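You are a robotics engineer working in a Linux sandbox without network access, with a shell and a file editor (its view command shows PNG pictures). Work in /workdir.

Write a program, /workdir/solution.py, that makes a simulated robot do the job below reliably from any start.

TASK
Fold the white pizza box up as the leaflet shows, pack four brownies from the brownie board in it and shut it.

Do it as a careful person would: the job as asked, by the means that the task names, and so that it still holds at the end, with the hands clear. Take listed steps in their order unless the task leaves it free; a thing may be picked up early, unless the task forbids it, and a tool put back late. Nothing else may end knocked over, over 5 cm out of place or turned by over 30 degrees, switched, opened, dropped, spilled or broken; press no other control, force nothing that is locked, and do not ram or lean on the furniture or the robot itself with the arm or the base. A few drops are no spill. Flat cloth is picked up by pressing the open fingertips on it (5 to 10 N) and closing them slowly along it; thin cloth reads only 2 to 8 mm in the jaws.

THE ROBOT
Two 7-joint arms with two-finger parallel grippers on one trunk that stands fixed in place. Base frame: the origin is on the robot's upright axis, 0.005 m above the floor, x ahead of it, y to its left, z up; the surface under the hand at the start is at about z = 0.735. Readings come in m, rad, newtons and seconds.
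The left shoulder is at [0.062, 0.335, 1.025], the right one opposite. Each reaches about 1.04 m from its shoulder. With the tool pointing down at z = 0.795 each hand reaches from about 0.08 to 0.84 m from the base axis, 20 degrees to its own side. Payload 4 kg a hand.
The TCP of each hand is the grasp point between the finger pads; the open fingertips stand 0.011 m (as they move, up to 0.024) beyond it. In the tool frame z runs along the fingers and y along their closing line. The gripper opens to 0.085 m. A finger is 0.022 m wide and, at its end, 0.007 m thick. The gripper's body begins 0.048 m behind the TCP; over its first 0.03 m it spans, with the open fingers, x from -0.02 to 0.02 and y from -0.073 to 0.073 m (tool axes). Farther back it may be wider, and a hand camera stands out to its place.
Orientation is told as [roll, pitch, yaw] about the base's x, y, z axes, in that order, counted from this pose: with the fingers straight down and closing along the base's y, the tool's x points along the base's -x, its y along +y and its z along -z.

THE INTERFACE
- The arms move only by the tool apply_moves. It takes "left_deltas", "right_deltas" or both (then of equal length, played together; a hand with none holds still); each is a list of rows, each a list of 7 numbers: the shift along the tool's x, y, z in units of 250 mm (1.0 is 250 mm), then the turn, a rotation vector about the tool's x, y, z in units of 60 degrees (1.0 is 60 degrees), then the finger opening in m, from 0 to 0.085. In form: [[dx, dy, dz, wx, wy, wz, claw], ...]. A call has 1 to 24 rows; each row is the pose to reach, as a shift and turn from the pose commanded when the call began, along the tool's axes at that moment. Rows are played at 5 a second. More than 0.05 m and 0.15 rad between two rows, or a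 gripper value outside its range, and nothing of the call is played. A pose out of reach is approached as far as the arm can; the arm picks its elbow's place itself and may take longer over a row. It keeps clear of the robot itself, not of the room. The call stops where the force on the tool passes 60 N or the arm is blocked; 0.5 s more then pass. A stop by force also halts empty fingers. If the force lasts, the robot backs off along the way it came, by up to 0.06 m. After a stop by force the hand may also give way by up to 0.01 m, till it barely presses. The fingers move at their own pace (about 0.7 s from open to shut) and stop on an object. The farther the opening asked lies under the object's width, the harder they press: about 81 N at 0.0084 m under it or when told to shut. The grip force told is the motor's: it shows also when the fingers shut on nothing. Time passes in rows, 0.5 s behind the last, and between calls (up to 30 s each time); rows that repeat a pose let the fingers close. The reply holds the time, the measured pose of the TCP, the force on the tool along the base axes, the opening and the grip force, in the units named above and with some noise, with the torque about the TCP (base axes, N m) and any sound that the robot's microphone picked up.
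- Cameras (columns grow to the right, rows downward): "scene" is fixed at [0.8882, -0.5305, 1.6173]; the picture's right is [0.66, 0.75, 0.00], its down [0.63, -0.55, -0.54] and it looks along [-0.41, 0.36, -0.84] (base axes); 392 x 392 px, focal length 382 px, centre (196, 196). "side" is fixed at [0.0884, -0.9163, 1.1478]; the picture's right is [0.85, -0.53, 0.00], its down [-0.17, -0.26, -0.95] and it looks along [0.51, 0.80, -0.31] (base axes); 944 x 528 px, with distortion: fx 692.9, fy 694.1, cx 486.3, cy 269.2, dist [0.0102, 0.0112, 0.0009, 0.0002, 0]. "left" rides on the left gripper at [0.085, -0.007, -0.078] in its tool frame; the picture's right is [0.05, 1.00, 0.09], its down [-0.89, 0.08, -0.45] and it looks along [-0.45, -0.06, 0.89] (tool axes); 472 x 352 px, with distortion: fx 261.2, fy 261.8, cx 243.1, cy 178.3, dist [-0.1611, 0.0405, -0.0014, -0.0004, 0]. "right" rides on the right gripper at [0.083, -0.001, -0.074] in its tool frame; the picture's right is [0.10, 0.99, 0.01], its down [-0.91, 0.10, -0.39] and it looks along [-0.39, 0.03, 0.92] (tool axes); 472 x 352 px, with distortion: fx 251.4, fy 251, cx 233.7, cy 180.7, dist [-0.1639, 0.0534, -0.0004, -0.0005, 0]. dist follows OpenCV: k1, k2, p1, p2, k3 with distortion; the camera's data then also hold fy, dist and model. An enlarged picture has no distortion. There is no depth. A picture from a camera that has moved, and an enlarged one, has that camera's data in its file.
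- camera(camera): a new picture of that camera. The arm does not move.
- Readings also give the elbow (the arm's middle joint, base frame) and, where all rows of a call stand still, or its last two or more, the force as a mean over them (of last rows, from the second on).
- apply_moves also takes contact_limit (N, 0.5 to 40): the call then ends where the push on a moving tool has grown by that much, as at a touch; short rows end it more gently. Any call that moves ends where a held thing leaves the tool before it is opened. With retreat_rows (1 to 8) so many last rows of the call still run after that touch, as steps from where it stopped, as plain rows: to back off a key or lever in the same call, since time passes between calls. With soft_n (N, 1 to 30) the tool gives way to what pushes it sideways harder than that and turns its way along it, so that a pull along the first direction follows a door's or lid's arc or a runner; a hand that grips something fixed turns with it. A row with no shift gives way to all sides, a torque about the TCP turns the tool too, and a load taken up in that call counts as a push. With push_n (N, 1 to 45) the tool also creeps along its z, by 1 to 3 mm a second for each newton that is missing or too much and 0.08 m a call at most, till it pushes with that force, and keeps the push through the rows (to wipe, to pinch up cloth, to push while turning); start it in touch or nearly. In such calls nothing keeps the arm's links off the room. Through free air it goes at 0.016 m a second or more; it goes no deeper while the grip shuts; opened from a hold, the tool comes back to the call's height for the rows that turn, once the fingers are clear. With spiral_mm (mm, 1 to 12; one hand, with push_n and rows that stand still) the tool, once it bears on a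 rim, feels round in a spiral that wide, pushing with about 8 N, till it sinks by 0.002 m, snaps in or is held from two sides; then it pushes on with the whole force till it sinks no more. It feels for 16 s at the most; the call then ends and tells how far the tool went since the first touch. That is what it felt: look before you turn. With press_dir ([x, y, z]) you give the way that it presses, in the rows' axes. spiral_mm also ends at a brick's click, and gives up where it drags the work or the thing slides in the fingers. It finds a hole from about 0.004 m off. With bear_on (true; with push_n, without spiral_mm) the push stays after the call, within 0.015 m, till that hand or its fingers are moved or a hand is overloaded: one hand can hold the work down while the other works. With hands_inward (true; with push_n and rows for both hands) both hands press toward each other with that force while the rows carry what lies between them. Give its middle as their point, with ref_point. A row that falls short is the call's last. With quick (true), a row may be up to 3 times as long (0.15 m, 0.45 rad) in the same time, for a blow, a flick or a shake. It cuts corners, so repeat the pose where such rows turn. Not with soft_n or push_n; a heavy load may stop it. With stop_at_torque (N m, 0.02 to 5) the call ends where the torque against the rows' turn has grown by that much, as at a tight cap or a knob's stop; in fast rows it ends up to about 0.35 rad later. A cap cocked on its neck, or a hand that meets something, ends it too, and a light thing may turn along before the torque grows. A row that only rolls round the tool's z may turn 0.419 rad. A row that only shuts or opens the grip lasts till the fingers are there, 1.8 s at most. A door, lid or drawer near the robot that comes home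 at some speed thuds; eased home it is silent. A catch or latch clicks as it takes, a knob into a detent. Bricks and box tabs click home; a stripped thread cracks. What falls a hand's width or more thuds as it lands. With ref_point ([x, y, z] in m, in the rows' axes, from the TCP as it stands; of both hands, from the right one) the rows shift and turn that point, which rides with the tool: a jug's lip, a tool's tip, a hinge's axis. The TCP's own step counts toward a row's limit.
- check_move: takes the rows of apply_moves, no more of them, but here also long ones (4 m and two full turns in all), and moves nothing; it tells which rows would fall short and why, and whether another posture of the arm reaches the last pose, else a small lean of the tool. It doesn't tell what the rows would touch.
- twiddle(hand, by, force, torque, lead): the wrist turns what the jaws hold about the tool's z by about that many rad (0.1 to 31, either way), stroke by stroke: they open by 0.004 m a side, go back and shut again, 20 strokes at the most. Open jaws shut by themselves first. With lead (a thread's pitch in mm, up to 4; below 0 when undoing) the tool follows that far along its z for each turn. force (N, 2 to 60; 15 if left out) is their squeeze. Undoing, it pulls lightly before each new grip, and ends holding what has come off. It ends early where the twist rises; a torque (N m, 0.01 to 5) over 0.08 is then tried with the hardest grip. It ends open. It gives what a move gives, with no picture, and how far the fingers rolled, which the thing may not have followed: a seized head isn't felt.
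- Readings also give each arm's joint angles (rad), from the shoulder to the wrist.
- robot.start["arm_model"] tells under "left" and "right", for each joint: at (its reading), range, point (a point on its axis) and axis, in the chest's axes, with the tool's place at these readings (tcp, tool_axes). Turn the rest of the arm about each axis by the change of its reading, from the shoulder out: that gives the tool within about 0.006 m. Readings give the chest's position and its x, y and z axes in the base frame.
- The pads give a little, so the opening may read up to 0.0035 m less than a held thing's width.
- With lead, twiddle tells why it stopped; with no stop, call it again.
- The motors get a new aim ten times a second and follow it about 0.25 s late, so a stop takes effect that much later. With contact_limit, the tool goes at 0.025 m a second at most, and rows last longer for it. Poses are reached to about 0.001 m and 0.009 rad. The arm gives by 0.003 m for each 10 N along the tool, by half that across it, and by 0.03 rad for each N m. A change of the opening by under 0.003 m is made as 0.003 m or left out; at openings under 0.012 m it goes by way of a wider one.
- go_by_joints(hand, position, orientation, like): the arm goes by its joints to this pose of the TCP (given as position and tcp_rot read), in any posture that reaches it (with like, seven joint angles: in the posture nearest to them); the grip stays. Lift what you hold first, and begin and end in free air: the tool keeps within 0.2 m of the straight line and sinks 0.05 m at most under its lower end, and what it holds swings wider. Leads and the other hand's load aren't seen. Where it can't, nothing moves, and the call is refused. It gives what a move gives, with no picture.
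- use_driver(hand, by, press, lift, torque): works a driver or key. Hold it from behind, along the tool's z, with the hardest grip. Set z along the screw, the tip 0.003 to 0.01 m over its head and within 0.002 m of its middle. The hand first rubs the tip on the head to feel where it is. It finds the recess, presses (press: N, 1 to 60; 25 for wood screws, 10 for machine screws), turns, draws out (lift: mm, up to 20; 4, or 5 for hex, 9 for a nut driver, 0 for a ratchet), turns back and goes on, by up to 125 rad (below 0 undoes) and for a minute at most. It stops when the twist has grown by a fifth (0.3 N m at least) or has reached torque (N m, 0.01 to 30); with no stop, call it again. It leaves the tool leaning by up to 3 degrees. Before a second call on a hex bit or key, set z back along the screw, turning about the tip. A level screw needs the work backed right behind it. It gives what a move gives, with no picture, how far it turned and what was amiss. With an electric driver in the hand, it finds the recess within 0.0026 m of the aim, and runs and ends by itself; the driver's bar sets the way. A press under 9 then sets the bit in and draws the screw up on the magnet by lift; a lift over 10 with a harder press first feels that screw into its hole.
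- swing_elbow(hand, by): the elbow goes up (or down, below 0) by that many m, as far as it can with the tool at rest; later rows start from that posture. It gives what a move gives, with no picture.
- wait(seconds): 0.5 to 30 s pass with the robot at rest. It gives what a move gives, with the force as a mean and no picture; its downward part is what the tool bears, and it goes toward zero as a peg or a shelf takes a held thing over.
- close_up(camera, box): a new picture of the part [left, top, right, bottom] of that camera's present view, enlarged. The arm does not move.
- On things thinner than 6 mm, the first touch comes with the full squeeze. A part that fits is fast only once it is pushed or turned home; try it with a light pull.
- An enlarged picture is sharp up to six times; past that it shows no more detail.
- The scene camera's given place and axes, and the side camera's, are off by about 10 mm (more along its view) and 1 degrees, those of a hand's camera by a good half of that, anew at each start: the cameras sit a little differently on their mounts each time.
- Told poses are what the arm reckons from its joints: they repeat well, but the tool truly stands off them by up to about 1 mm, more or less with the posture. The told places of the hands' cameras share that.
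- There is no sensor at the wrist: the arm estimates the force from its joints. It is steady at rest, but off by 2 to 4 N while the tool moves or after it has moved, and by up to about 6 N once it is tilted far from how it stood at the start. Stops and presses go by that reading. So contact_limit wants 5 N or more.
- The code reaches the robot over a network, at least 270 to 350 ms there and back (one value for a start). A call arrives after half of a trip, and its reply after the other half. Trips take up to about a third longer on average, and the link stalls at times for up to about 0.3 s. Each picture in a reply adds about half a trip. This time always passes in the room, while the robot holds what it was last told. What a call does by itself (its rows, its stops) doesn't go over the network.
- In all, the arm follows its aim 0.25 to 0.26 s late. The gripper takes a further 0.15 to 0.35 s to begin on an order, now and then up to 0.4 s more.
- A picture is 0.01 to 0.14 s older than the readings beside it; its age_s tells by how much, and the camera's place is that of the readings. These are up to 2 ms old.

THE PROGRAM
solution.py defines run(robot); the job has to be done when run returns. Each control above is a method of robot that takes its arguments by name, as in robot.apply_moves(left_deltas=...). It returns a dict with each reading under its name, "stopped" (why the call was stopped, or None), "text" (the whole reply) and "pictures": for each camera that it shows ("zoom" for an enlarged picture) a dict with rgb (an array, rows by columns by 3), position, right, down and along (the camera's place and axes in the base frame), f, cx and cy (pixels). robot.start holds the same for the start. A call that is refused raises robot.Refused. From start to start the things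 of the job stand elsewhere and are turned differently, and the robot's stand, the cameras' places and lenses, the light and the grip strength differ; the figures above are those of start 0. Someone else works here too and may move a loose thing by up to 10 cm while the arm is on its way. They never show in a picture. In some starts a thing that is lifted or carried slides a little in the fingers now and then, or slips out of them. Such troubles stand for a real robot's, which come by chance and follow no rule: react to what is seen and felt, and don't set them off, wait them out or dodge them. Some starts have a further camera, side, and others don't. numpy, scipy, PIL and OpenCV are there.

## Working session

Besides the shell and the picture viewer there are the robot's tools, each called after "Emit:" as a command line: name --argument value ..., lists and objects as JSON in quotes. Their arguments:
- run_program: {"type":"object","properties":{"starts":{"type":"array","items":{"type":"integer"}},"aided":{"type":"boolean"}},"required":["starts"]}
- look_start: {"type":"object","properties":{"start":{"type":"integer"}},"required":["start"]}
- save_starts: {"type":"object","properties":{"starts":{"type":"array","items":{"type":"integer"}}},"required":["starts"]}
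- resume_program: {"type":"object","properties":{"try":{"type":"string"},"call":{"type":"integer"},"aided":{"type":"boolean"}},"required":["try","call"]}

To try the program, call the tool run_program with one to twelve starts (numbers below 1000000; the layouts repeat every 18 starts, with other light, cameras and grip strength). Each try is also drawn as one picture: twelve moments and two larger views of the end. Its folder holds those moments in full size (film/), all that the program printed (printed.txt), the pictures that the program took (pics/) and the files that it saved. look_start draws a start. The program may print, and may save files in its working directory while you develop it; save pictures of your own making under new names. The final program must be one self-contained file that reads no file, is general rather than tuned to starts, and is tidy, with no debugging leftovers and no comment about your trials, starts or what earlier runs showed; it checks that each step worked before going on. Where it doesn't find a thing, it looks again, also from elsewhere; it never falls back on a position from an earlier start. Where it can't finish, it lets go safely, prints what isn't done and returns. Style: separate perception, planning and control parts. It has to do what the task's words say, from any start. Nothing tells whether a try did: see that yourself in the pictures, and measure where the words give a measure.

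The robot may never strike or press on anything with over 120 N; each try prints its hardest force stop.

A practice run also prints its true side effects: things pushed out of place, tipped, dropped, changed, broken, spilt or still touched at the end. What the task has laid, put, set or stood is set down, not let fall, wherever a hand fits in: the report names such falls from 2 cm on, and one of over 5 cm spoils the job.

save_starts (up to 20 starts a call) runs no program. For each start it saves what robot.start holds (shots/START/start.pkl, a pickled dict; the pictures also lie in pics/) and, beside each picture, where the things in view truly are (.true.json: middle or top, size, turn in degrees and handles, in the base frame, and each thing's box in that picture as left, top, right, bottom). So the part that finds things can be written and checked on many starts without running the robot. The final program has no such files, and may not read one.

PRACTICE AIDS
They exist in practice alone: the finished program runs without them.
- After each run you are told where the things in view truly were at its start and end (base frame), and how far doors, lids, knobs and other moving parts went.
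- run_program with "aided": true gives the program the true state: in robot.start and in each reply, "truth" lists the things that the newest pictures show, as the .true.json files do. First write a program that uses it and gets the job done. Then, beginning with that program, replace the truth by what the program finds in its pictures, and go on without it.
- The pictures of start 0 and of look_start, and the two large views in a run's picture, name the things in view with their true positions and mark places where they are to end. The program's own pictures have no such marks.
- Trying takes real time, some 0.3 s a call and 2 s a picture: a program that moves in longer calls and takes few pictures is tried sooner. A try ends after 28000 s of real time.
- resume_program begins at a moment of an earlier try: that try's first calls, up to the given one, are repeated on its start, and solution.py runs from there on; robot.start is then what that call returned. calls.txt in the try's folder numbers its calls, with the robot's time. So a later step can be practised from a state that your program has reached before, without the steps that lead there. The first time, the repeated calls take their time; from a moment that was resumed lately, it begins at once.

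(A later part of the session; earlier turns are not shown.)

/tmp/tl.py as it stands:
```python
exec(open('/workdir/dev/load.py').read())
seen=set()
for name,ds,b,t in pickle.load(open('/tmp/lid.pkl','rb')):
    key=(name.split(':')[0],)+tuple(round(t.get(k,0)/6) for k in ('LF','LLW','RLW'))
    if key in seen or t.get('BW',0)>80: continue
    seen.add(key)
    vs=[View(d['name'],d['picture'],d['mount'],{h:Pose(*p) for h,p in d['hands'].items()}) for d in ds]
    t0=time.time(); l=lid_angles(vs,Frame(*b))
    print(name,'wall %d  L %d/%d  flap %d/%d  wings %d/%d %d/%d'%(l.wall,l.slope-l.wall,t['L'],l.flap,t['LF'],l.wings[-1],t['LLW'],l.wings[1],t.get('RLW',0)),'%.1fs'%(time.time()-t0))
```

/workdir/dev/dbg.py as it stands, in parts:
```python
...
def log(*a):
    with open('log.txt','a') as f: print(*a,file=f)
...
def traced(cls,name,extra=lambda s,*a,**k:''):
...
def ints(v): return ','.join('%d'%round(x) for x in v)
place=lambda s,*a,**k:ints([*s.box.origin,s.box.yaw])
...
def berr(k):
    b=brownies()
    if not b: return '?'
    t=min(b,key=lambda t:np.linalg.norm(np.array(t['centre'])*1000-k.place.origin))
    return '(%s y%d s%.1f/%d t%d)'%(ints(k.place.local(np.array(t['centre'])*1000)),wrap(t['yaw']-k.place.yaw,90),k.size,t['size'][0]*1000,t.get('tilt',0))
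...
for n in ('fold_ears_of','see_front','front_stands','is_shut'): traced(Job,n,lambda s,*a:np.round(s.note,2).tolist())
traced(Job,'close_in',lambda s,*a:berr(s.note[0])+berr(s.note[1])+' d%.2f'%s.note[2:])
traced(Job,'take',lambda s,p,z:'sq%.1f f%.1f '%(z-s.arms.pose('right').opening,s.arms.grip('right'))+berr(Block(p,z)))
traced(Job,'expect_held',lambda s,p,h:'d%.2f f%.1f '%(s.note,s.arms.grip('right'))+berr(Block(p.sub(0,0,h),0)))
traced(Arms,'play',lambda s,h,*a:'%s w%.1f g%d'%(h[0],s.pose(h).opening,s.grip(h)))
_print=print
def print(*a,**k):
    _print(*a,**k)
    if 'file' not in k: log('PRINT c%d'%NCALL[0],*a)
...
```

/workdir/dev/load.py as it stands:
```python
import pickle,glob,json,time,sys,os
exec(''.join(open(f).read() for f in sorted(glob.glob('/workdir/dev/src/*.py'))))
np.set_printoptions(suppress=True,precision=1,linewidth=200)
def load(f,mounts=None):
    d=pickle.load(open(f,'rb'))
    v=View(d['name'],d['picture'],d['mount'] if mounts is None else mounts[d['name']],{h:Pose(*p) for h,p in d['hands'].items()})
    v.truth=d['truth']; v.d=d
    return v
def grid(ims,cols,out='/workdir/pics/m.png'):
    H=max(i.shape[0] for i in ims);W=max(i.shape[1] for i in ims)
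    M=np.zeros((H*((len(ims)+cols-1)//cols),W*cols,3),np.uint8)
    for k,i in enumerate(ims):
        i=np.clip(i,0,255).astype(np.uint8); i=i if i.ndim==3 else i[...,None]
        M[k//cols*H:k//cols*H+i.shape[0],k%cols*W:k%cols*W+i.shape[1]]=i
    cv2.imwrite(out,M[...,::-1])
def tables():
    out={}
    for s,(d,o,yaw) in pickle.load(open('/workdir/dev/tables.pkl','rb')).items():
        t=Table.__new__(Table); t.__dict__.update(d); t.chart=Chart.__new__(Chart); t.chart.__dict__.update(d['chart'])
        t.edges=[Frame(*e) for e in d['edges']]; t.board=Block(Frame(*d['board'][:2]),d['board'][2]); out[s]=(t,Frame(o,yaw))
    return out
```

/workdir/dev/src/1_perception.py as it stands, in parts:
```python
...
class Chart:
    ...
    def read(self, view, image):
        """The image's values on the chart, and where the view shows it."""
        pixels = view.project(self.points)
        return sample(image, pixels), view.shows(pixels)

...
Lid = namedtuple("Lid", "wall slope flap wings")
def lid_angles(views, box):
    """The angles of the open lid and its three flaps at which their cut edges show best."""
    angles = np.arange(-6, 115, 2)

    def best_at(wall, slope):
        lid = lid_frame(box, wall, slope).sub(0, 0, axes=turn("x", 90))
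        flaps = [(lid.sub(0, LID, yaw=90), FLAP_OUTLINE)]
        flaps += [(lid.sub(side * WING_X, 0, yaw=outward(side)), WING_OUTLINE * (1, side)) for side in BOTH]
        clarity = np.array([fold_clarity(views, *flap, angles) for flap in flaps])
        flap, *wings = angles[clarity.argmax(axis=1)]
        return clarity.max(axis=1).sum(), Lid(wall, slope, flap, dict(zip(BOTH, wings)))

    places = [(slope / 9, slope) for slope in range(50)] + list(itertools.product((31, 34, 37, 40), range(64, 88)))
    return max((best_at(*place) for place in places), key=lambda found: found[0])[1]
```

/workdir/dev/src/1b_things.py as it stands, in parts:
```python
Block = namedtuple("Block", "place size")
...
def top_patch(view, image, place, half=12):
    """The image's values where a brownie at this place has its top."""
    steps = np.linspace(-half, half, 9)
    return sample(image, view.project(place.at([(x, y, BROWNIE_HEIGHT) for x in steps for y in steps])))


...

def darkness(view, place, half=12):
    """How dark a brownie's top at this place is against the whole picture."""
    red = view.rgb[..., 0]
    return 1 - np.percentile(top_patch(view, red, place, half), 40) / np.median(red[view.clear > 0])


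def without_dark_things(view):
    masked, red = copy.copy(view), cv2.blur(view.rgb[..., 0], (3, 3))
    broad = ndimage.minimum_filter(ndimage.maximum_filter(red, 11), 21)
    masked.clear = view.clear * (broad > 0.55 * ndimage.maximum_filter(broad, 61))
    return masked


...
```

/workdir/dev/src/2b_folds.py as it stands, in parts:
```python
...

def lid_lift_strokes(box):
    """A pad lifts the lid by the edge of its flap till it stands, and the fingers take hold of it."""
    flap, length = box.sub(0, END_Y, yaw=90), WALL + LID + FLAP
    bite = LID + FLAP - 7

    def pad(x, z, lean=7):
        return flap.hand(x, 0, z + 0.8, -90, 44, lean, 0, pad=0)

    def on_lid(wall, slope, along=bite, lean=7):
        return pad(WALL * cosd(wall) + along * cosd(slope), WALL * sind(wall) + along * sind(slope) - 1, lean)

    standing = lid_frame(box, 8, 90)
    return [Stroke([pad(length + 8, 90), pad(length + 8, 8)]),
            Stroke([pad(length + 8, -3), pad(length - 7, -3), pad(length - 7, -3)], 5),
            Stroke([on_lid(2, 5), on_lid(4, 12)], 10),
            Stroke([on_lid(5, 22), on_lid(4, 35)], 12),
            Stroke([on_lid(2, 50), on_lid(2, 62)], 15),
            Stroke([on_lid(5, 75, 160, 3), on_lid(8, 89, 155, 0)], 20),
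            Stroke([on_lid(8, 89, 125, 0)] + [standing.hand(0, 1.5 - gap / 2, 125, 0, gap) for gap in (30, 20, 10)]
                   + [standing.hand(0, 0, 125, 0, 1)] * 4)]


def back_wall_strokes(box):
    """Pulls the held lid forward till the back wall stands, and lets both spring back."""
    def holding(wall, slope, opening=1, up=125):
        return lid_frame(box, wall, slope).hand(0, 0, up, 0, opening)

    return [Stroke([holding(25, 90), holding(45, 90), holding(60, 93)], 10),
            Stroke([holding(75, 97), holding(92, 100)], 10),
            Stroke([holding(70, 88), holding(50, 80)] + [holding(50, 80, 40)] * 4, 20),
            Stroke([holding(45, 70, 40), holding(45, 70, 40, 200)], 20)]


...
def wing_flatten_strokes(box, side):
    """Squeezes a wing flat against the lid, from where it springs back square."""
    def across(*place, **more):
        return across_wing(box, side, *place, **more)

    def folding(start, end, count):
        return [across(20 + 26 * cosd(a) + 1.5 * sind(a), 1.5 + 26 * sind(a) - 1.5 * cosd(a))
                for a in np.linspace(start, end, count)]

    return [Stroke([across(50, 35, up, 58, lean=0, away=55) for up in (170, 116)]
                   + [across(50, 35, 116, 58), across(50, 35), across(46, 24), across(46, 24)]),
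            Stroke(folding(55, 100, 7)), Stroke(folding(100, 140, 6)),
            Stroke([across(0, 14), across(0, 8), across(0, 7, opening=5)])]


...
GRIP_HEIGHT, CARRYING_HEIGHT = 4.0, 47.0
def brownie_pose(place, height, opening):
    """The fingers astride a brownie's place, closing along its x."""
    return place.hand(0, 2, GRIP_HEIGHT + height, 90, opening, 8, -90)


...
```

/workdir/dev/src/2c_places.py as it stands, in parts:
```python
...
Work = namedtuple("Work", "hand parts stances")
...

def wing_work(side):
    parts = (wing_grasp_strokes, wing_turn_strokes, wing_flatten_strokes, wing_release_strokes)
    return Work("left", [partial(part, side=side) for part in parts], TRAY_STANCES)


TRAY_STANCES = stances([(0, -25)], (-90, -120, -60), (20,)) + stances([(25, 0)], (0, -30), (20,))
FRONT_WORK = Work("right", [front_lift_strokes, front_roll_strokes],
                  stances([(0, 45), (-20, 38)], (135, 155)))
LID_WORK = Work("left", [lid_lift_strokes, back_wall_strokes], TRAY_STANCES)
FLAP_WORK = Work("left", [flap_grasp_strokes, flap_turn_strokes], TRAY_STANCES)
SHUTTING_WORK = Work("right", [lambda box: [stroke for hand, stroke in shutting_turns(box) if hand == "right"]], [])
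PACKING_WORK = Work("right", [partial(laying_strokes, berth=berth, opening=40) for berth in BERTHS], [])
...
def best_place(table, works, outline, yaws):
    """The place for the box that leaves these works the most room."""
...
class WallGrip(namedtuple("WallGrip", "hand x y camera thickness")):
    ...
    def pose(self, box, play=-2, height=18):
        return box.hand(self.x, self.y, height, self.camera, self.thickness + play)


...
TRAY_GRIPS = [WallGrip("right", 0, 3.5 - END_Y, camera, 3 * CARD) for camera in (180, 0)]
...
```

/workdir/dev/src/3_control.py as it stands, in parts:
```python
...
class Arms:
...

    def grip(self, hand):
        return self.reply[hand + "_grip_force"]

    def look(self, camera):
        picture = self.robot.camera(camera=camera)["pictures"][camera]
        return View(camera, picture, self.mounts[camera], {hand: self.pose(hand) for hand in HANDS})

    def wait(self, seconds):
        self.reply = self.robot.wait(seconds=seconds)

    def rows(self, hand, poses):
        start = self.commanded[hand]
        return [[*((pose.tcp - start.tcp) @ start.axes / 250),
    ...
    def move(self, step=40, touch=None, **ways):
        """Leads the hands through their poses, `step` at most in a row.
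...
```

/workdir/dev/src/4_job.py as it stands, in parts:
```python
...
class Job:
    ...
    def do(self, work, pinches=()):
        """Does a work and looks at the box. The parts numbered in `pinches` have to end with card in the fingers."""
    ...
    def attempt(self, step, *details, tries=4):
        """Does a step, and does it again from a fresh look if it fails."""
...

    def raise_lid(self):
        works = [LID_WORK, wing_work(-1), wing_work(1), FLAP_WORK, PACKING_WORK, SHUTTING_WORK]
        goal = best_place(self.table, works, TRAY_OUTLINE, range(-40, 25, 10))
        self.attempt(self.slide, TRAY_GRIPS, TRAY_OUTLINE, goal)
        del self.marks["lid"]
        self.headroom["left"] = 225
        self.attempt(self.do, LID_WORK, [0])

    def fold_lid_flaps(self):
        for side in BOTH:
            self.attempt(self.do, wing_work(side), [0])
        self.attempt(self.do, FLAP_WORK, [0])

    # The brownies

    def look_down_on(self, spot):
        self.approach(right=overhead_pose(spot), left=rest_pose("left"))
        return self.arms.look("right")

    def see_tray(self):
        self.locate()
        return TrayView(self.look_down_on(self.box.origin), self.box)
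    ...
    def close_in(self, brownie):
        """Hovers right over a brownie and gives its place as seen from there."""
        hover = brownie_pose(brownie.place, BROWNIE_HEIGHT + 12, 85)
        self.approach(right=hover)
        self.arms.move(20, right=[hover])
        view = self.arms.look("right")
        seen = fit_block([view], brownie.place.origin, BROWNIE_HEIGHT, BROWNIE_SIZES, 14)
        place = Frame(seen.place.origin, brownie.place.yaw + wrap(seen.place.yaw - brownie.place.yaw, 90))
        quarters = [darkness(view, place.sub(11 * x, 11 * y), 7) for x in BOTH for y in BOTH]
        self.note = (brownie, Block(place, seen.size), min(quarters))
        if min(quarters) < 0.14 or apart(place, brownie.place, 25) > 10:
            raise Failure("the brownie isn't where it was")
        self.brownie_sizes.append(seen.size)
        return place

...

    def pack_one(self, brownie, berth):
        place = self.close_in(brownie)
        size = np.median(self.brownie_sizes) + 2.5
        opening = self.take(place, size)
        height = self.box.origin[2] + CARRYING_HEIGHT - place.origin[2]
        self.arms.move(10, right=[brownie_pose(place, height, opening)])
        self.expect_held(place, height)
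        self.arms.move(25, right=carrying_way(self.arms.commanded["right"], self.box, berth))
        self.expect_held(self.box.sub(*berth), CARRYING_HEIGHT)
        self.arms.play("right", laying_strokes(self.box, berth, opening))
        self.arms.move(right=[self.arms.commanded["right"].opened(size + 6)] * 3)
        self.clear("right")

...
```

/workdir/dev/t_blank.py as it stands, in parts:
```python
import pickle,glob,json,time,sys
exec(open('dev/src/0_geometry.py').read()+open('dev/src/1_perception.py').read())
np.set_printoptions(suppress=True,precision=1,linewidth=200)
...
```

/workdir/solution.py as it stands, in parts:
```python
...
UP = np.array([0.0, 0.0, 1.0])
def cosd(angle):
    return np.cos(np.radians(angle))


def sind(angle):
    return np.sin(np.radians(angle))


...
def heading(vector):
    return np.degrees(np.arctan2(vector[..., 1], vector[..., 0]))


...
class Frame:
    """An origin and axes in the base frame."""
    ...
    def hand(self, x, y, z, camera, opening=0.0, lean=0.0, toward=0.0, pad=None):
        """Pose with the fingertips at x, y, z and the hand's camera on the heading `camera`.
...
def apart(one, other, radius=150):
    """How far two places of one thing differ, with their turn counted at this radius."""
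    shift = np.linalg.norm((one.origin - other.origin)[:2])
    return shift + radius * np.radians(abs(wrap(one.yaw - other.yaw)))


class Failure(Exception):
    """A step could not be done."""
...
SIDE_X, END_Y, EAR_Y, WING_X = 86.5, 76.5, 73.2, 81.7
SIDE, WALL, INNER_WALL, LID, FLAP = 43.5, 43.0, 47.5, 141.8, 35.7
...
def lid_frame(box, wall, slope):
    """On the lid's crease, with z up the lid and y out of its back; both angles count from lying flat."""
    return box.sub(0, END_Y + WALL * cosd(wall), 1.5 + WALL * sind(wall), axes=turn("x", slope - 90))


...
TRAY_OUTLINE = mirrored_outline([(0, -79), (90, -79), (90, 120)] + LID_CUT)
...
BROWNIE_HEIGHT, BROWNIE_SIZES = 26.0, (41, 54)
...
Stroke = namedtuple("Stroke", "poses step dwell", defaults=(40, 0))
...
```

```bash
cd /workdir && python3 - <<'EOF'
def sub(p,a,b):
    p='/workdir/dev/'+p; s=open(p).read(); assert s.count(a)==1,(p,a,s.count(a)); open(p,'w').write(s.replace(a,b))
def between(p,a,b,new):
    p='/workdir/dev/'+p; s=open(p).read(); i=s.index(a); j=s.index(b,i); open(p,'w').write(s[:i]+new+s[j:])
between('src/1b_things.py','def darkness(','def without_dark','''def covers_place(view, place):
    """Whether a brownie shows in all quarters of this place: darker than wood, or less brown where it glares."""
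    red = view.rgb[..., 0]
    signs = [(red, 5), (red - 0.8 * view.rgb[..., 2], 55)]
    return all(sum(np.percentile(top_patch(view, image, place.sub(11 * x, 11 * y), 8), rank)
                   / max(np.median(image[view.clear > 0]), 20) for image, rank in signs) < 1.7
               for x in BOTH for y in BOTH)


''')
between('src/2b_folds.py','def lid_lift_strokes(','def back_wall_strokes','''def lid_lift_strokes(box, lid=Lid(0, 0, 0, {})):
    """A pad lifts the lid by its edge from how it lies till it stands, and the fingers take hold of it."""
    flap, length = box.sub(0, END_Y, yaw=90), LID + FLAP
    bite = length - 7 - np.clip(0.8 * (lid.flap - 10), 0, 38)

    def pad(x, z, lean=7):
        return flap.hand(x, 0, z + 0.8, -90, 44, lean, 0, pad=0)

    def on_lid(wall, slope, along=bite):
        wall = max(wall, lid.wall)
        return WALL * cosd(wall) + along * cosd(slope), WALL * sind(wall) + along * sind(slope) - 1

    x, z = on_lid(0, lid.slope)
    beyond, below = on_lid(0, lid.slope, length)[0] + 8 + lid.slope / 4, max(z - 9, -3)
    way = [(2, 5), (4, 12), (5, 22), (4, 35), (2, 50), (2, 62), (3, 75), (6, 90, bite - 3)]
    standing = lid_frame(box, max(8, lid.wall), 90)
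    return [Stroke([pad(beyond, below + 93), pad(beyond, below + 11)]),
            Stroke([pad(beyond, below), pad(x, below), pad(x, below)], 5),
            *(Stroke([pad(*on_lid(*stage))], 10 + stage[1] / 10) for stage in way if stage[1] > lid.slope),
            Stroke([pad(*on_lid(8, 90, 132), 4), pad(*on_lid(8, 89, 125), 0)], 20),
            Stroke([standing.hand(0, 1.5 - gap / 2, 125, 0, gap) for gap in (30, 20, 10)]
                   + [standing.hand(0, 0, 125, 0, 1)] * 4)]


''')
sub('src/2b_folds.py','across(0, 7, opening=5)','across(0, 7, opening=3)')
sub('src/1_perception.py','''    places = [(slope / 9, slope) for slope in range(50)] + list(itertools.product((31, 34, 37, 40), range(64, 88)))
    return max((best_at(*place) for place in places), key=lambda found: found[0])[1]''',
'''    fits = (best_at(wall, wall + bend) for wall in range(0, 43, 3) for bend in np.arange(0.7 * wall, 52, 1.5))
    return max(fits, key=lambda fit: fit[0])[1]''')
between('src/2c_places.py','def wing_work(','TRAY_STANCES =','''def lid_work(*lid):
    return Work("left", [lambda box: lid_lift_strokes(box, *lid), back_wall_strokes], TRAY_STANCES)


def wing_work(side, creased=False):
    parts = (wing_grasp_strokes, wing_turn_strokes, wing_flatten_strokes, wing_release_strokes)
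    return Work("left", [partial(part, side=side) for part in parts[2 * creased:]], TRAY_STANCES)


''')
sub('src/2c_places.py','LID_WORK = Work("left", [lid_lift_strokes, back_wall_strokes], TRAY_STANCES)\n','')
between('src/4_job.py','    def raise_lid(','    # The brownies','''    def see_lid(self):
        self.note = lid_angles(self.views, self.box)
        return self.note

    def lift_lid(self):
        self.do(lid_work() if self.marks.pop("lid", None) else lid_work(self.see_lid()), [0])
        if self.see_lid().slope < 64:
            raise Failure("the lid doesn't stand")

    def raise_lid(self):
        works = [lid_work(), wing_work(-1), wing_work(1), FLAP_WORK, PACKING_WORK, SHUTTING_WORK]
        goal = best_place(self.table, works, TRAY_OUTLINE, range(-40, 25, 10))
        self.attempt(self.slide, TRAY_GRIPS, TRAY_OUTLINE, goal)
        self.headroom["left"] = 225
        self.attempt(self.lift_lid)

    def fold_wing(self, side):
        creased = self.see_lid().wings[side] > 48
        self.do(wing_work(side, creased), [] if creased else [0])
        if self.see_lid().wings[side] < 83:
            raise Failure("a wing of the lid isn't square to it")

    def fold_flap(self):
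        self.do(FLAP_WORK, [0])
        if self.see_lid().flap < 28:
            raise Failure("the lid's flap isn't creased")

    def fold_lid_flaps(self):
        for side in BOTH:
            self.attempt(self.fold_wing, side)
        self.attempt(self.fold_flap)

''')
between('src/4_job.py','        quarters = [darkness','    def pack_one','''        self.note = (brownie, Block(place, seen.size))
        if not covers_place(view, place) or apart(place, brownie.place, 25) > 10:
            raise Failure("the brownie isn't where it was")
        return place

    def take(self, place, size):
        """Closes the fingers in one go, only just onto the soft brownie, and gives their opening."""
        self.arms.move(right=[brownie_pose(place, BROWNIE_HEIGHT + 8, size + 15)] * 3)
        self.arms.move(12, right=[brownie_pose(place, 0, size + 15)])
        for squeeze in (2.2, 3.6, 5.0):
            self.arms.move(right=[brownie_pose(place, 0, size + 8)] * 4)
            self.arms.move(right=[brownie_pose(place, 0, size - squeeze)])
            self.arms.move(right=[brownie_pose(place, 0, size - squeeze)] * 9)
            if self.arms.feels_grip("right"):
                return size - squeeze
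        raise Failure("the fingers find no brownie")

    def expect_held(self):
        if not self.arms.feels_grip("right"):
            raise Failure("the brownie isn't in the fingers")

''')
sub('src/4_job.py','self.expect_held(place, height)','self.expect_held()')
sub('src/4_job.py','self.expect_held(self.box.sub(*berth), CARRYING_HEIGHT)','self.expect_held()')
between('src/3_control.py','    def grip(','    def look(','''    def grip(self, hand):
        return self.reply[hand + "_grip_force"]

    def feels_grip(self, hand):
        """Whether the fingers press on something, however lightly."""
        self.readings = readings = []
        for _ in range(5):
            self.wait(0.5)
            readings.append(self.reply[hand + "_grip_force"])
        return np.mean(readings) > 0.35

''')
between('dbg.py',"traced(Job,'close_in'","traced(Arms,'play'","""traced(Job,'close_in',lambda s,*a:berr(s.note[0])+berr(s.note[1]))
traced(Job,'see_lid',lambda s,*a:ints([*s.note[:3],*s.note[3].values()]))
traced(Job,'take',lambda s,p,z:'sq%.1f '%(z-s.arms.pose('right').opening)+berr(Block(p,z)))
traced(Arms,'feels_grip',lambda s,h:str(s.readings)+berr(Block(Frame(s.pose(h).tips-4*UP,heading(s.pose(h).axes[:,0])-90),s.pose(h).opening)))
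""")
open('/workdir/dev/ed.py','w').write('''def sub(p,a,b):
    p='/workdir/dev/'+p; s=open(p).read(); assert s.count(a)==1,(p,a,s.count(a)); open(p,'w').write(s.replace(a,b))
def between(p,a,b,new):
    p='/workdir/dev/'+p; s=open(p).read(); i=s.index(a); j=s.index(b,i); open(p,'w').write(s[:i]+new+s[j:])
''')
EOF
python3 /tmp/tl.py | awk 'NR%3==0 || /066_9/'; dev/build.sh dev/dbg.py dev/run_a.py; python3 -m pyflakes solution.py 2>/dev/null | head
```

```text
059_0:52 wall 42  L 32/39  flap 12/6  wings 92/92 92/93 3.6s
059_1:54 wall 36  L 41/42  flap 0/-1  wings 84/85 2/0 3.5s
059_4:44 wall 36  L 37/37  flap -2/0  wings 0/0 0/0 3.5s
059_4:56 wall 30  L 42/40  flap 50/49  wings 88/91 88/91 3.6s
066_0:54 wall 42  L 35/41  flap 10/7  wings 92/91 92/91 3.5s
66_11:56 wall 42  L 35/42  flap 6/4  wings 90/90 -2/0 3.6s
66_12:46 wall 36  L 37/37  flap 6/8  wings 0/0 0/0 3.7s
66_12:58 wall 36  L 35/40  flap 52/48  wings 90/90 96/95 3.6s
066_7:54 wall 39  L 37/42  flap 4/1  wings 90/92 68/67 3.6s
066_7:100 wall 42  L 51/44  flap 76/65  wings 94/91 34/27 3.8s
066_8:54 wall 39  L 39/40  flap 2/2  wings 90/90 90/92 3.5s
066_9:46 wall 0  L 31/32  flap 58/57  wings 2/0 8/0 3.6s
066_9:50 wall 0  L 31/32  flap 66/64  wings 4/0 10/0 3.7s
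066_9:54 wall 0  L 24/25  flap 70/69  wings 4/0 12/0 3.6s
```

```bash
cd /workdir && python3 /tmp/tl.py | grep -E "flap [0-9-]+/4" | awk '{printf "%s %s; ", $1, $7}'; cat > dev/sum.py <<'EOF'
import sys,glob,re
for r in sorted(glob.glob('/workdir/runs/%s_start*'%sys.argv[1]),key=lambda r:int(r.split('start')[1])):
    L=open(r+'/log.txt').read().split('\n')
    print(r.split('_')[-1],'|'.join(l.replace('PRINT ','').replace('Trying again: ','')[:70] for l in L if l.startswith('PRINT')),*[l for l in L if l.startswith('END')])
EOF
```

```text
059_0:56 52/48; 059_1:62 52/48; 059_4:56 50/49; 066_0:58 44/48; 66_11:56 6/4; 66_11:64 38/49; 66_12:58 52/48; 066_7:58 34/49; 066_8:46 4/4; 066_8:58 50/49; 
```

Emit:
run_program --starts '[1,2,3,5,6,10,13,14,15,16,17,9]' --aided true

```text
start 1: the program ran to its end; ended at 1105 s after 547 calls; force stops 0; side effects: none; picture: runs/081_start1/film.png
truly, at the start (base frame, m): white pizza box middle [0.596, 0.148, 0.742], turned -106.0 degrees; brownie middle [0.547, -0.199, 0.765], turned -112.0 degrees; white pizza box inside top [0.598, 0.147, 0.743], turned -106.0 degrees; brownie middle [0.508, -0.282, 0.765], turned -115.0 degrees; brownie middle [0.492, -0.153, 0.765], turned 117.0 degrees; brownie middle [0.406, -0.209, 0.765], turned 57.0 degrees; brownie board middle [0.494, -0.2, 0.746], turned -39.0 degrees; white pizza box front wall middle [0.501, 0.174, 0.742], turned to -0.0 degrees (shut 90.0, open 0.0); white pizza box wall top middle [0.477, 0.181, 0.742], turned to -0.0 degrees (shut 90.0, open 0.0); white pizza box inner wall middle [0.454, 0.188, 0.742], turned to 0.0 degrees (shut 90.0, open 0.0); white pizza box left front ear middle [0.529, 0.279, 0.742], turned to -0.0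 degrees (shut 90.0, open 0.0); white pizza box right front ear middle [0.47, 0.071, 0.742], turned to -0.0 degrees (shut 90.0, open 0.0); white pizza box left side middle [0.625, 0.252, 0.742], turned to 0.0 degrees (shut 90.0, open 0.0); white pizza box right side middle [0.567, 0.044, 0.742], turned to 0.0 degrees (shut 90.0, open 0.0); white pizza box back wall middle [0.691, 0.121, 0.742], turned to -0.0 degrees (shut 90.0, open 0.0); white pizza box left back ear middle [0.719, 0.225, 0.742], turned to 0.0 degrees (shut 90.0, open 0.0)
truly, at the end (base frame, m): white pizza box middle [0.443, 0.089, 0.742], turned -23.0 degrees; brownie middle [0.425, 0.137, 0.756], turned -114.0 degrees; white pizza box inside top [0.444, 0.091, 0.743], turned -23.0 degrees; brownie middle [0.489, 0.109, 0.756], turned 67.0 degrees; brownie middle [0.402, 0.081, 0.756], turned -114.0 degrees; brownie middle [0.466, 0.053, 0.756], turned 156.0 degrees; white pizza box lid flap middle [0.473, 0.158, 0.923], turned to 60.6 degrees (shut 90.0, open 0.0); white pizza box right lid wing middle [0.551, 0.132, 0.846], turned to 91.1 degrees (shut 90.0, open 0.0); white pizza box lid middle [0.482, 0.179, 0.845], turned to 48.0 degrees (shut 90.0, open 0.0); white pizza box left lid wing middle [0.401, 0.197, 0.846], turned to 90.6 degrees (shut 90.0, open 0.0); white pizza box wall top middle [0.414, 0.022, 0.785], turned to 81.0 degrees (shut 90.0, open 0.0); white pizza box right front ear middle [0.469, -0.002, 0.764], turned to 89.5 degrees (shut 90.0, open 0.0); white pizza box right side middle [0.523, 0.055, 0.764], turned to 88.6 degrees (shut 90.0, open 0.0); white pizza box inner wall middle [0.416, 0.025, 0.765], turned to 97.9 degrees (shut 90.0, open 0.0); white pizza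 box front wall middle [0.413, 0.019, 0.764], turned to 89.4 degrees (shut 90.0, open 0.0); white pizza box right back ear middle [0.53, 0.132, 0.764], turned to 88.8 degrees (shut 90.0, open 0.0)
truly, parts that move: white pizza box front wall turns from 90 (shut) to 0 (open) degrees: -0 at the start, -0 to 92.1 on the way, 89.4 at the end; white pizza box wall top turns from 90 (shut) to 0 (open) degrees: -0 at the start, -0 to 98.4 on the way, 81 at the end; white pizza box inner wall turns from 90 (shut) to 0 (open) degrees: 0 at the start, 0 to 107.6 on the way, 97.9 at the end; white pizza box left front ear turns from 90 (shut) to 0 (open) degrees: -0 at the start, -6.6 to 140.1 on the way, 89.5 at the end; white pizza box right front ear turns from 90 (shut) to 0 (open) degrees: -0 at the start, -7.4 to 143.6 on the way, 89.5 at the end; white pizza box left side turns from 90 (shut) to 0 (open) degrees: 0 at the start, 0 to 137.5 on the way, 88.6 at the end; white pizza box right side turns from 90 (shut) to 0 (open) degrees: 0 at the start, 0 to 137.9 on the way, 88.6 at the end; white pizza box back wall turns from 90 (shut) to 0 (open) degrees: -0 at the start, -0.1 to 90.1 on the way, 47.5 at the end
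Trying again: a side wall doesn't stand.
Trying again: a wing of the lid isn't square to it.
Trying again: the brownie isn't where it was.
Trying again: the lid isn't shut.
Stopped: the right hand can't reach its place. Not done: shutting the box.

start 2: the program ran to its end; ended at 1250 s after 699 calls; force stops 0; side effects: none; picture: runs/081_start2/film.png
truly, at the start (base frame, m): white pizza box middle [0.477, 0.198, 0.736], turned -92.0 degrees; brownie middle [0.445, -0.04, 0.761], turned -142.0 degrees; white pizza box inside top [0.479, 0.198, 0.737], turned -92.0 degrees; brownie middle [0.418, -0.147, 0.761], turned 60.0 degrees; brownie middle [0.503, -0.207, 0.761], turned -26.0 degrees; brownie middle [0.539, -0.077, 0.761], turned -102.0 degrees; brownie board middle [0.472, -0.126, 0.741], turned 67.0 degrees; white pizza box back wall middle [0.575, 0.194, 0.736], turned to -0.0 degrees (shut 90.0, open 0.0); white pizza box right side middle [0.473, 0.09, 0.736], turned to 0.0 degrees (shut 90.0, open 0.0); white pizza box right back ear middle [0.57, 0.086, 0.736], turned to 0.0 degrees (shut 90.0, open 0.0); box leaflet middle [0.759, -0.16, 0.867], turned -87.0 degrees; white pizza box front wall middle [0.379, 0.202, 0.736], turned to -0.0 degrees (shut 90.0, open 0.0); white pizza box left side middle [0.481, 0.306, 0.736], turned to 0.0 degrees (shut 90.0, open 0.0); white pizza box left back ear middle [0.579, 0.302, 0.736], turned to 0.0 degrees (shut 90.0, open 0.0); white pizza box lid middle [0.668, 0.191, 0.736], turned to 0.0 degrees (shut 90.0, open 0.0); white pizza box right front ear middle [0.372, 0.094, 0.736], turned to -0.0 degrees (shut 90.0, open 0.0)
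truly, at the end (base frame, m): white pizza box middle [0.459, 0.189, 0.736], turned -30.0 degrees; brownie middle [0.445, -0.04, 0.761], turned -142.0 degrees; white pizza box inside top [0.46, 0.19, 0.737], turned -30.0 degrees; brownie middle [0.418, -0.147, 0.761], turned 60.0 degrees; brownie middle [0.473, -0.181, 0.761], turned -20.0 degrees; brownie middle [0.541, -0.079, 0.761], turned -106.0 degrees; white pizza box lid flap middle [0.534, 0.316, 0.909], turned to 49.7 degrees (shut 90.0, open 0.0); white pizza box wall top middle [0.422, 0.125, 0.78], turned to 81.2 degrees (shut 90.0, open 0.0); white pizza box left lid wing middle [0.45, 0.334, 0.834], turned to 92.0 degrees (shut 90.0, open 0.0); white pizza box inner wall middle [0.424, 0.129, 0.759], turned to 97.8 degrees (shut 90.0, open 0.0); white pizza box front wall middle [0.42, 0.123, 0.758], turned to 89.4 degrees (shut 90.0, open 0.0); white pizza box right lid wing middle [0.59, 0.252, 0.834], turned to 94.3 degrees (shut 90.0, open 0.0); white pizza box right front ear middle [0.473, 0.095, 0.758], turned to 89.5 degrees (shut 90.0, open 0.0); white pizza box lid middle [0.527, 0.305, 0.827], turned to 41.1 degrees (shut 90.0, open 0.0); white pizza box left front ear middle [0.371, 0.156, 0.758], turned to 89.5 degrees (shut 90.0, open 0.0); white pizza box right side middle [0.534, 0.145, 0.758], turned to 89.5 degrees (shut 90.0, open 0.0)
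truly, parts that move: white pizza box back wall turns from 90 (shut) to 0 (open) degrees: -0 at the start, -0.2 to 82.7 on the way, 31.4 at the end; white pizza box right side turns from 90 (shut) to 0 (open) degrees: 0 at the start, 0 to 140.6 on the way, 89.5 at the end; white pizza box right back ear turns from 90 (shut) to 0 (open) degrees: 0 at the start, -13.1 to 172 on the way, 92.9 at the end; white pizza box front wall turns from 90 (shut) to 0 (open) degrees: -0 at the start, -0 to 90.6 on the way, 89.4 at the end; white pizza box left side turns from 90 (shut) to 0 (open) degrees: 0 at the start, 0 to 142.3 on the way, 89.7 at the end; white pizza box left back ear turns from 90 (shut) to 0 (open) degrees: 0 at the start, -17.6 to 172 on the way, 92.5 at the end; white pizza box lid turns from 90 (shut) to 0 (open) degrees: 0 at the start, 0 to 82.6 on the way, 41.1 at the end; white pizza box right front ear turns from 90 (shut) to 0 (open) degrees: -0 at the start, -13.1 to 145 on the way, 89.5 at the end
Trying again: the brownie isn't in the fingers.
Trying again: the brownie isn't in the fingers.
Trying again: the brownie isn't in the fingers.
Trying again: the brownie isn't in the fingers.
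Trying again: the brownie isn't in the fingers.
Trying again: the brownie isn't in the fingers.
Trying again: the brownie isn't in the fingers.
Trying again: the brownie isn't in the fingers.
Trying again: the brownie isn't in the fingers.
Trying again: the brownie isn't in the fingers.
Trying again: the brownie isn't where it was.
Trying again: the brownie isn't in the fingers.
Trying again: the brownie isn't in the fingers.
Trying again: the brownie isn't in the fingers.
Trying again: the brownie isn't in the fingers.
Stopped: not all four brownies are in the box. Not done: packing the brownies, shutting the box.

start 3: the program ran to its end; ended at 1028 s after 494 calls; force stops 0; side effects: none; picture: runs/081_start3/film.png
truly, at the start (base frame, m): white pizza box middle [0.438, 0.161, 0.736], turned -123.0 degrees; brownie middle [0.463, -0.33, 0.759], turned -173.0 degrees; white pizza box inside top [0.44, 0.16, 0.738], turned -123.0 degrees; brownie middle [0.361, -0.271, 0.759], turned 143.0 degrees; brownie middle [0.448, -0.215, 0.759], turned 20.0 degrees; brownie middle [0.513, -0.262, 0.759], turned 167.0 degrees; white pizza box back wall middle [0.521, 0.108, 0.736], turned to -0.0 degrees (shut 90.0, open 0.0); brownie board middle [0.46, -0.28, 0.741], turned 135.0 degrees; white pizza box left back ear middle [0.579, 0.2, 0.736], turned to 0.0 degrees (shut 90.0, open 0.0); white pizza box lid middle [0.6, 0.058, 0.736], turned to 0.0 degrees (shut 90.0, open 0.0); white pizza box left side middle [0.497, 0.252, 0.736], turned to 0.0 degrees (shut 90.0, open 0.0); white pizza box left lid wing middle [0.655, 0.14, 0.736], turned to 0.0 degrees (shut 90.0, open 0.0); white pizza box right back ear middle [0.463, 0.018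, 0.736], turned to 0.0 degrees (shut 90.0, open 0.0); box leaflet middle [0.815, -0.352, 0.868], turned -77.0 degrees; white pizza box right side middle [0.38, 0.07, 0.736], turned to 0.0 degrees (shut 90.0, open 0.0); white pizza box right lid wing middle [0.549, -0.026, 0.736], turned to 0.0 degrees (shut 90.0, open 0.0)
truly, at the end (base frame, m): white pizza box middle [0.44, 0.152, 0.736], turned -30.0 degrees; brownie middle [0.428, 0.201, 0.75], turned 150.0 degrees; white pizza box inside top [0.441, 0.154, 0.738], turned -30.0 degrees; brownie middle [0.488, 0.167, 0.75], turned 150.0 degrees; brownie middle [0.398, 0.15, 0.75], turned -30.0 degrees; brownie middle [0.459, 0.116, 0.75], turned 150.0 degrees; white pizza box lid flap middle [0.474, 0.212, 0.915], turned to 67.0 degrees (shut 90.0, open 0.0); white pizza box left lid wing middle [0.408, 0.261, 0.841], turned to 90.0 degrees (shut 90.0, open 0.0); white pizza box lid middle [0.487, 0.235, 0.84], turned to 48.0 degrees (shut 90.0, open 0.0); white pizza box right lid wing middle [0.55, 0.18, 0.841], turned to 89.6 degrees (shut 90.0, open 0.0); white pizza box wall top middle [0.404, 0.088, 0.78], turned to 83.4 degrees (shut 90.0, open 0.0); white pizza box right front ear middle [0.456, 0.059, 0.758], turned to 89.5 degrees (shut 90.0, open 0.0); white pizza box inner wall middle [0.406, 0.092, 0.759], turned to 95.6 degrees (shut 90.0, open 0.0); white pizza box front wall middle [0.402, 0.086, 0.758], turned to 89.3 degrees (shut 90.0, open 0.0); white pizza box right side middle [0.516, 0.109, 0.758], turned to 88.7 degrees (shut 90.0, open 0.0); white pizza box left back ear middle [0.422, 0.247, 0.758], turned to 88.4 degrees (shut 90.0, open 0.0)
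truly, parts that move: white pizza box back wall turns from 90 (shut) to 0 (open) degrees: -0 at the start, -0.4 to 90.4 on the way, 57.2 at the end; white pizza box left back ear turns from 90 (shut) to 0 (open) degrees: 0 at the start, -11.6 to 172 on the way, 88.4 at the end; white pizza box lid turns from 90 (shut) to 0 (open) degrees: 0 at the start, 0 to 84.3 on the way, 48 at the end; white pizza box left side turns from 90 (shut) to 0 (open) degrees: 0 at the start, 0 to 139.9 on the way, 88.7 at the end; white pizza box left lid wing turns from 90 (shut) to 0 (open) degrees: 0 at the start, 0 to 172 on the way, 90 at the end; white pizza box right back ear turns from 90 (shut) to 0 (open) degrees: 0 at the start, -11.9 to 172 on the way, 88.4 at the end; white pizza box right side turns from 90 (shut) to 0 (open) degrees: 0 at the start, 0 to 140 on the way, 88.7 at the end; white pizza box right lid wing turns from 90 (shut) to 0 (open) degrees: 0 at the start, 0 to 172 on the way, 89.6 at the end
Trying again: the lid isn't shut.
Stopped: the lid isn't shut. Not done: shutting the box.

start 5: the program ran to its end; ended at 908 s after 451 calls; force stops 0; side effects: none; picture: runs/081_start5/film.png
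truly, at the start (base frame, m): white pizza box middle [0.391, 0.291, 0.751], turned -24.0 degrees; brownie middle [0.407, -0.175, 0.775], turned -176.0 degrees; white pizza box inside top [0.391, 0.293, 0.752], turned -24.0 degrees; brownie middle [0.46, -0.02, 0.775], turned -162.0 degrees; brownie middle [0.385, -0.031, 0.775], turned -108.0 degrees; brownie middle [0.5, -0.12, 0.775], turned -112.0 degrees; white pizza box right side middle [0.489, 0.247, 0.751], turned to 0.0 degrees (shut 90.0, open 0.0); brownie board middle [0.446, -0.091, 0.755], turned 107.0 degrees; white pizza box right front ear middle [0.449, 0.156, 0.751], turned to -0.0 degrees (shut 90.0, open 0.0); white pizza box right back ear middle [0.529, 0.337, 0.751], turned to 0.0 degrees (shut 90.0, open 0.0); white pizza box front wall middle [0.351, 0.201, 0.751], turned to -0.0 degrees (shut 90.0, open 0.0); white pizza box wall top middle [0.341, 0.178, 0.751], turned to -0.0 degrees (shut 90.0, open 0.0); white pizza box back wall middle [0.43, 0.381, 0.751], turned to -0.0 degrees (shut 90.0, open 0.0); white pizza box inner wall middle [0.331, 0.156, 0.751], turned to 0.0 degrees (shut 90.0, open 0.0); white pizza box right lid wing middle [0.559, 0.429, 0.751], turned to 0.0 degrees (shut 90.0, open 0.0); white pizza box left side middle [0.292, 0.335, 0.751], turned to 0.0 degrees (shut 90.0, open 0.0)
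truly, at the end (base frame, m): white pizza box middle [0.455, 0.204, 0.751], turned -30.0 degrees; brownie middle [0.446, 0.255, 0.766], turned -121.0 degrees; white pizza box inside top [0.456, 0.205, 0.752], turned -30.0 degrees; brownie middle [0.506, 0.219, 0.766], turned 150.0 degrees; brownie middle [0.415, 0.204, 0.766], turned -121.0 degrees; brownie middle [0.476, 0.168, 0.766], turned -121.0 degrees; white pizza box left back ear middle [0.439, 0.299, 0.772], turned to 89.3 degrees (shut 90.0, open 0.0); white pizza box back wall middle [0.495, 0.271, 0.772], turned to 87.2 degrees (shut 90.0, open 0.0); white pizza box lid middle [0.459, 0.21, 0.792], turned to 94.2 degrees (shut 90.0, open 0.0); white pizza box left lid wing middle [0.387, 0.249, 0.776], turned to 91.6 degrees (shut 90.0, open 0.0); white pizza box right back ear middle [0.546, 0.236, 0.772], turned to 89.5 degrees (shut 90.0, open 0.0); white pizza box left side middle [0.38, 0.248, 0.772], turned to 89.5 degrees (shut 90.0, open 0.0); brownie board middle [0.446, -0.091, 0.755], turned 107.0 degrees; white pizza box right lid wing middle [0.528, 0.167, 0.776], turned to 93.2 degrees (shut 90.0, open 0.0); white pizza box right side middle [0.53, 0.16, 0.772], turned to 89.4 degrees (shut 90.0, open 0.0); white pizza box wall top middle [0.418, 0.14, 0.794], turned to 81.3 degrees (shut 90.0, open 0.0)
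truly, parts that move: white pizza box right side turns from 90 (shut) to 0 (open) degrees: 0 at the start, 0 to 137.4 on the way, 89.4 at the end; white pizza box right front ear turns from 90 (shut) to 0 (open) degrees: -0 at the start, -6.3 to 143.8 on the way, 89.5 at the end; white pizza box right back ear turns from 90 (shut) to 0 (open) degrees: 0 at the start, -6.3 to 172 on the way, 89.5 at the end; white pizza box front wall turns from 90 (shut) to 0 (open) degrees: -0 at the start, -0 to 91.4 on the way, 89.4 at the end; white pizza box wall top turns from 90 (shut) to 0 (open) degrees: -0 at the start, -0 to 99 on the way, 81.3 at the end; white pizza box back wall turns from 90 (shut) to 0 (open) degrees: -0 at the start, -0 to 90.2 on the way, 87.2 at the end; white pizza box inner wall turns from 90 (shut) to 0 (open) degrees: 0 at the start, 0 to 108.9 on the way, 97.7 at the end; white pizza box right lid wing turns from 90 (shut) to 0 (open) degrees: 0 at the start, 0 to 172 on the way, 93.2 at the end
The box is folded, packed and shut.

start 6: the program ran to its end; ended at 499 s after 261 calls; force stops 0; side effects: none; picture: runs/081_start6/film.png
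truly, at the start (base frame, m): white pizza box middle [0.448, 0.12, 0.751], turned -92.0 degrees; brownie middle [0.544, -0.19, 0.774], turned 114.0 degrees; white pizza box inside top [0.449, 0.12, 0.752], turned -92.0 degrees; brownie middle [0.49, -0.095, 0.774], turned -130.0 degrees; brownie middle [0.573, -0.098, 0.774], turned 163.0 degrees; brownie middle [0.454, -0.197, 0.774], turned -45.0 degrees; white pizza box back wall middle [0.546, 0.117, 0.751], turned to -0.0 degrees (shut 90.0, open 0.0); white pizza box left back ear middle [0.548, 0.225, 0.751], turned to 0.0 degrees (shut 90.0, open 0.0); white pizza box left side middle [0.451, 0.228, 0.751], turned to 0.0 degrees (shut 90.0, open 0.0); white pizza box lid middle [0.639, 0.115, 0.751], turned to 0.0 degrees (shut 90.0, open 0.0); brownie board middle [0.516, -0.144, 0.755], turned 165.0 degrees; white pizza box left lid wing middle [0.645, 0.213, 0.751], turned to 0.0 degrees (shut 90.0, open 0.0); white pizza box right back ear middle [0.542, 0.009, 0.751], turned to 0.0 degrees (shut 90.0, open 0.0); white pizza box right side middle [0.445, 0.012, 0.751], turned to 0.0 degrees (shut 90.0, open 0.0); white pizza box front wall middle [0.349, 0.123, 0.751], turned to -0.0 degrees (shut 90.0, open 0.0); white pizza box right lid wing middle [0.639, 0.016, 0.751], turned to 0.0 degrees (shut 90.0, open 0.0)
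truly, at the end (base frame, m): white pizza box middle [0.511, 0.18, 0.751], turned -95.0 degrees; brownie middle [0.544, -0.19, 0.774], turned 114.0 degrees; white pizza box inside top [0.513, 0.18, 0.752], turned -95.0 degrees; brownie middle [0.49, -0.095, 0.774], turned -130.0 degrees; brownie middle [0.573, -0.098, 0.774], turned 163.0 degrees; brownie middle [0.454, -0.197, 0.774], turned -45.0 degrees; white pizza box right back ear middle [0.578, 0.111, 0.773], turned to 92.5 degrees (shut 90.0, open 0.0); white pizza box left back ear middle [0.588, 0.236, 0.773], turned to 92.5 degrees (shut 90.0, open 0.0); white pizza box left side middle [0.518, 0.267, 0.773], turned to 88.1 degrees (shut 90.0, open 0.0); white pizza box right side middle [0.504, 0.093, 0.773], turned to 88.1 degrees (shut 90.0, open 0.0); white pizza box left front ear middle [0.443, 0.246, 0.773], turned to 89.5 degrees (shut 90.0, open 0.0); white pizza box right lid wing middle [0.696, 0.066, 0.751], turned to 0.1 degrees (shut 90.0, open 0.0); white pizza box wall top middle [0.438, 0.186, 0.795], turned to 70.3 degrees (shut 90.0, open 0.0); white pizza box back wall middle [0.609, 0.172, 0.751], turned to 0.0 degrees (shut 90.0, open 0.0); white pizza box left lid wing middle [0.713, 0.262, 0.751], turned to 0.0 degrees (shut 90.0, open 0.0); white pizza box right front ear middle [0.433, 0.126, 0.773], turned to 89.5 degrees (shut 90.0, open 0.0)
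truly, parts that move: white pizza box back wall turns from 90 (shut) to 0 (open) degrees: -0 at the start, -0.2 to 0.4 on the way, 0 at the end; white pizza box left back ear turns from 90 (shut) to 0 (open) degrees: 0 at the start, -17.4 to 172 on the way, 92.5 at the end; white pizza box left side turns from 90 (shut) to 0 (open) degrees: 0 at the start, 0 to 142.2 on the way, 88.1 at the end; white pizza box lid turns from 90 (shut) to 0 (open) degrees: 0 at the start, 0 to 0.1 on the way, -0 at the end; white pizza box left lid wing turns from 90 (shut) to 0 (open) degrees: 0 at the start, 0 to 0 on the way, 0 at the end; white pizza box right back ear turns from 90 (shut) to 0 (open) degrees: 0 at the start, -13.3 to 172 on the way, 92.5 at the end; white pizza box right side turns from 90 (shut) to 0 (open) degrees: 0 at the start, 0 to 140.7 on the way, 88.1 at the end; white pizza box front wall turns from 90 (shut) to 0 (open) degrees: -0 at the start, -0 to 90.6 on the way, 89.5 at the end
Trying again: the tabs haven't clicked in.
Trying again: the tabs haven't clicked in.
Trying again: the tabs haven't clicked in.
Stopped: the tabs haven't clicked in. Not done: locking the front wall, raising the lid, folding the lid's flaps, packing the brownies, shutting the box.

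start 10: the program ran to its end; ended at 648 s after 279 calls; force stops 0; side effects: treat box is still touched; picture: runs/081_start10/film.png
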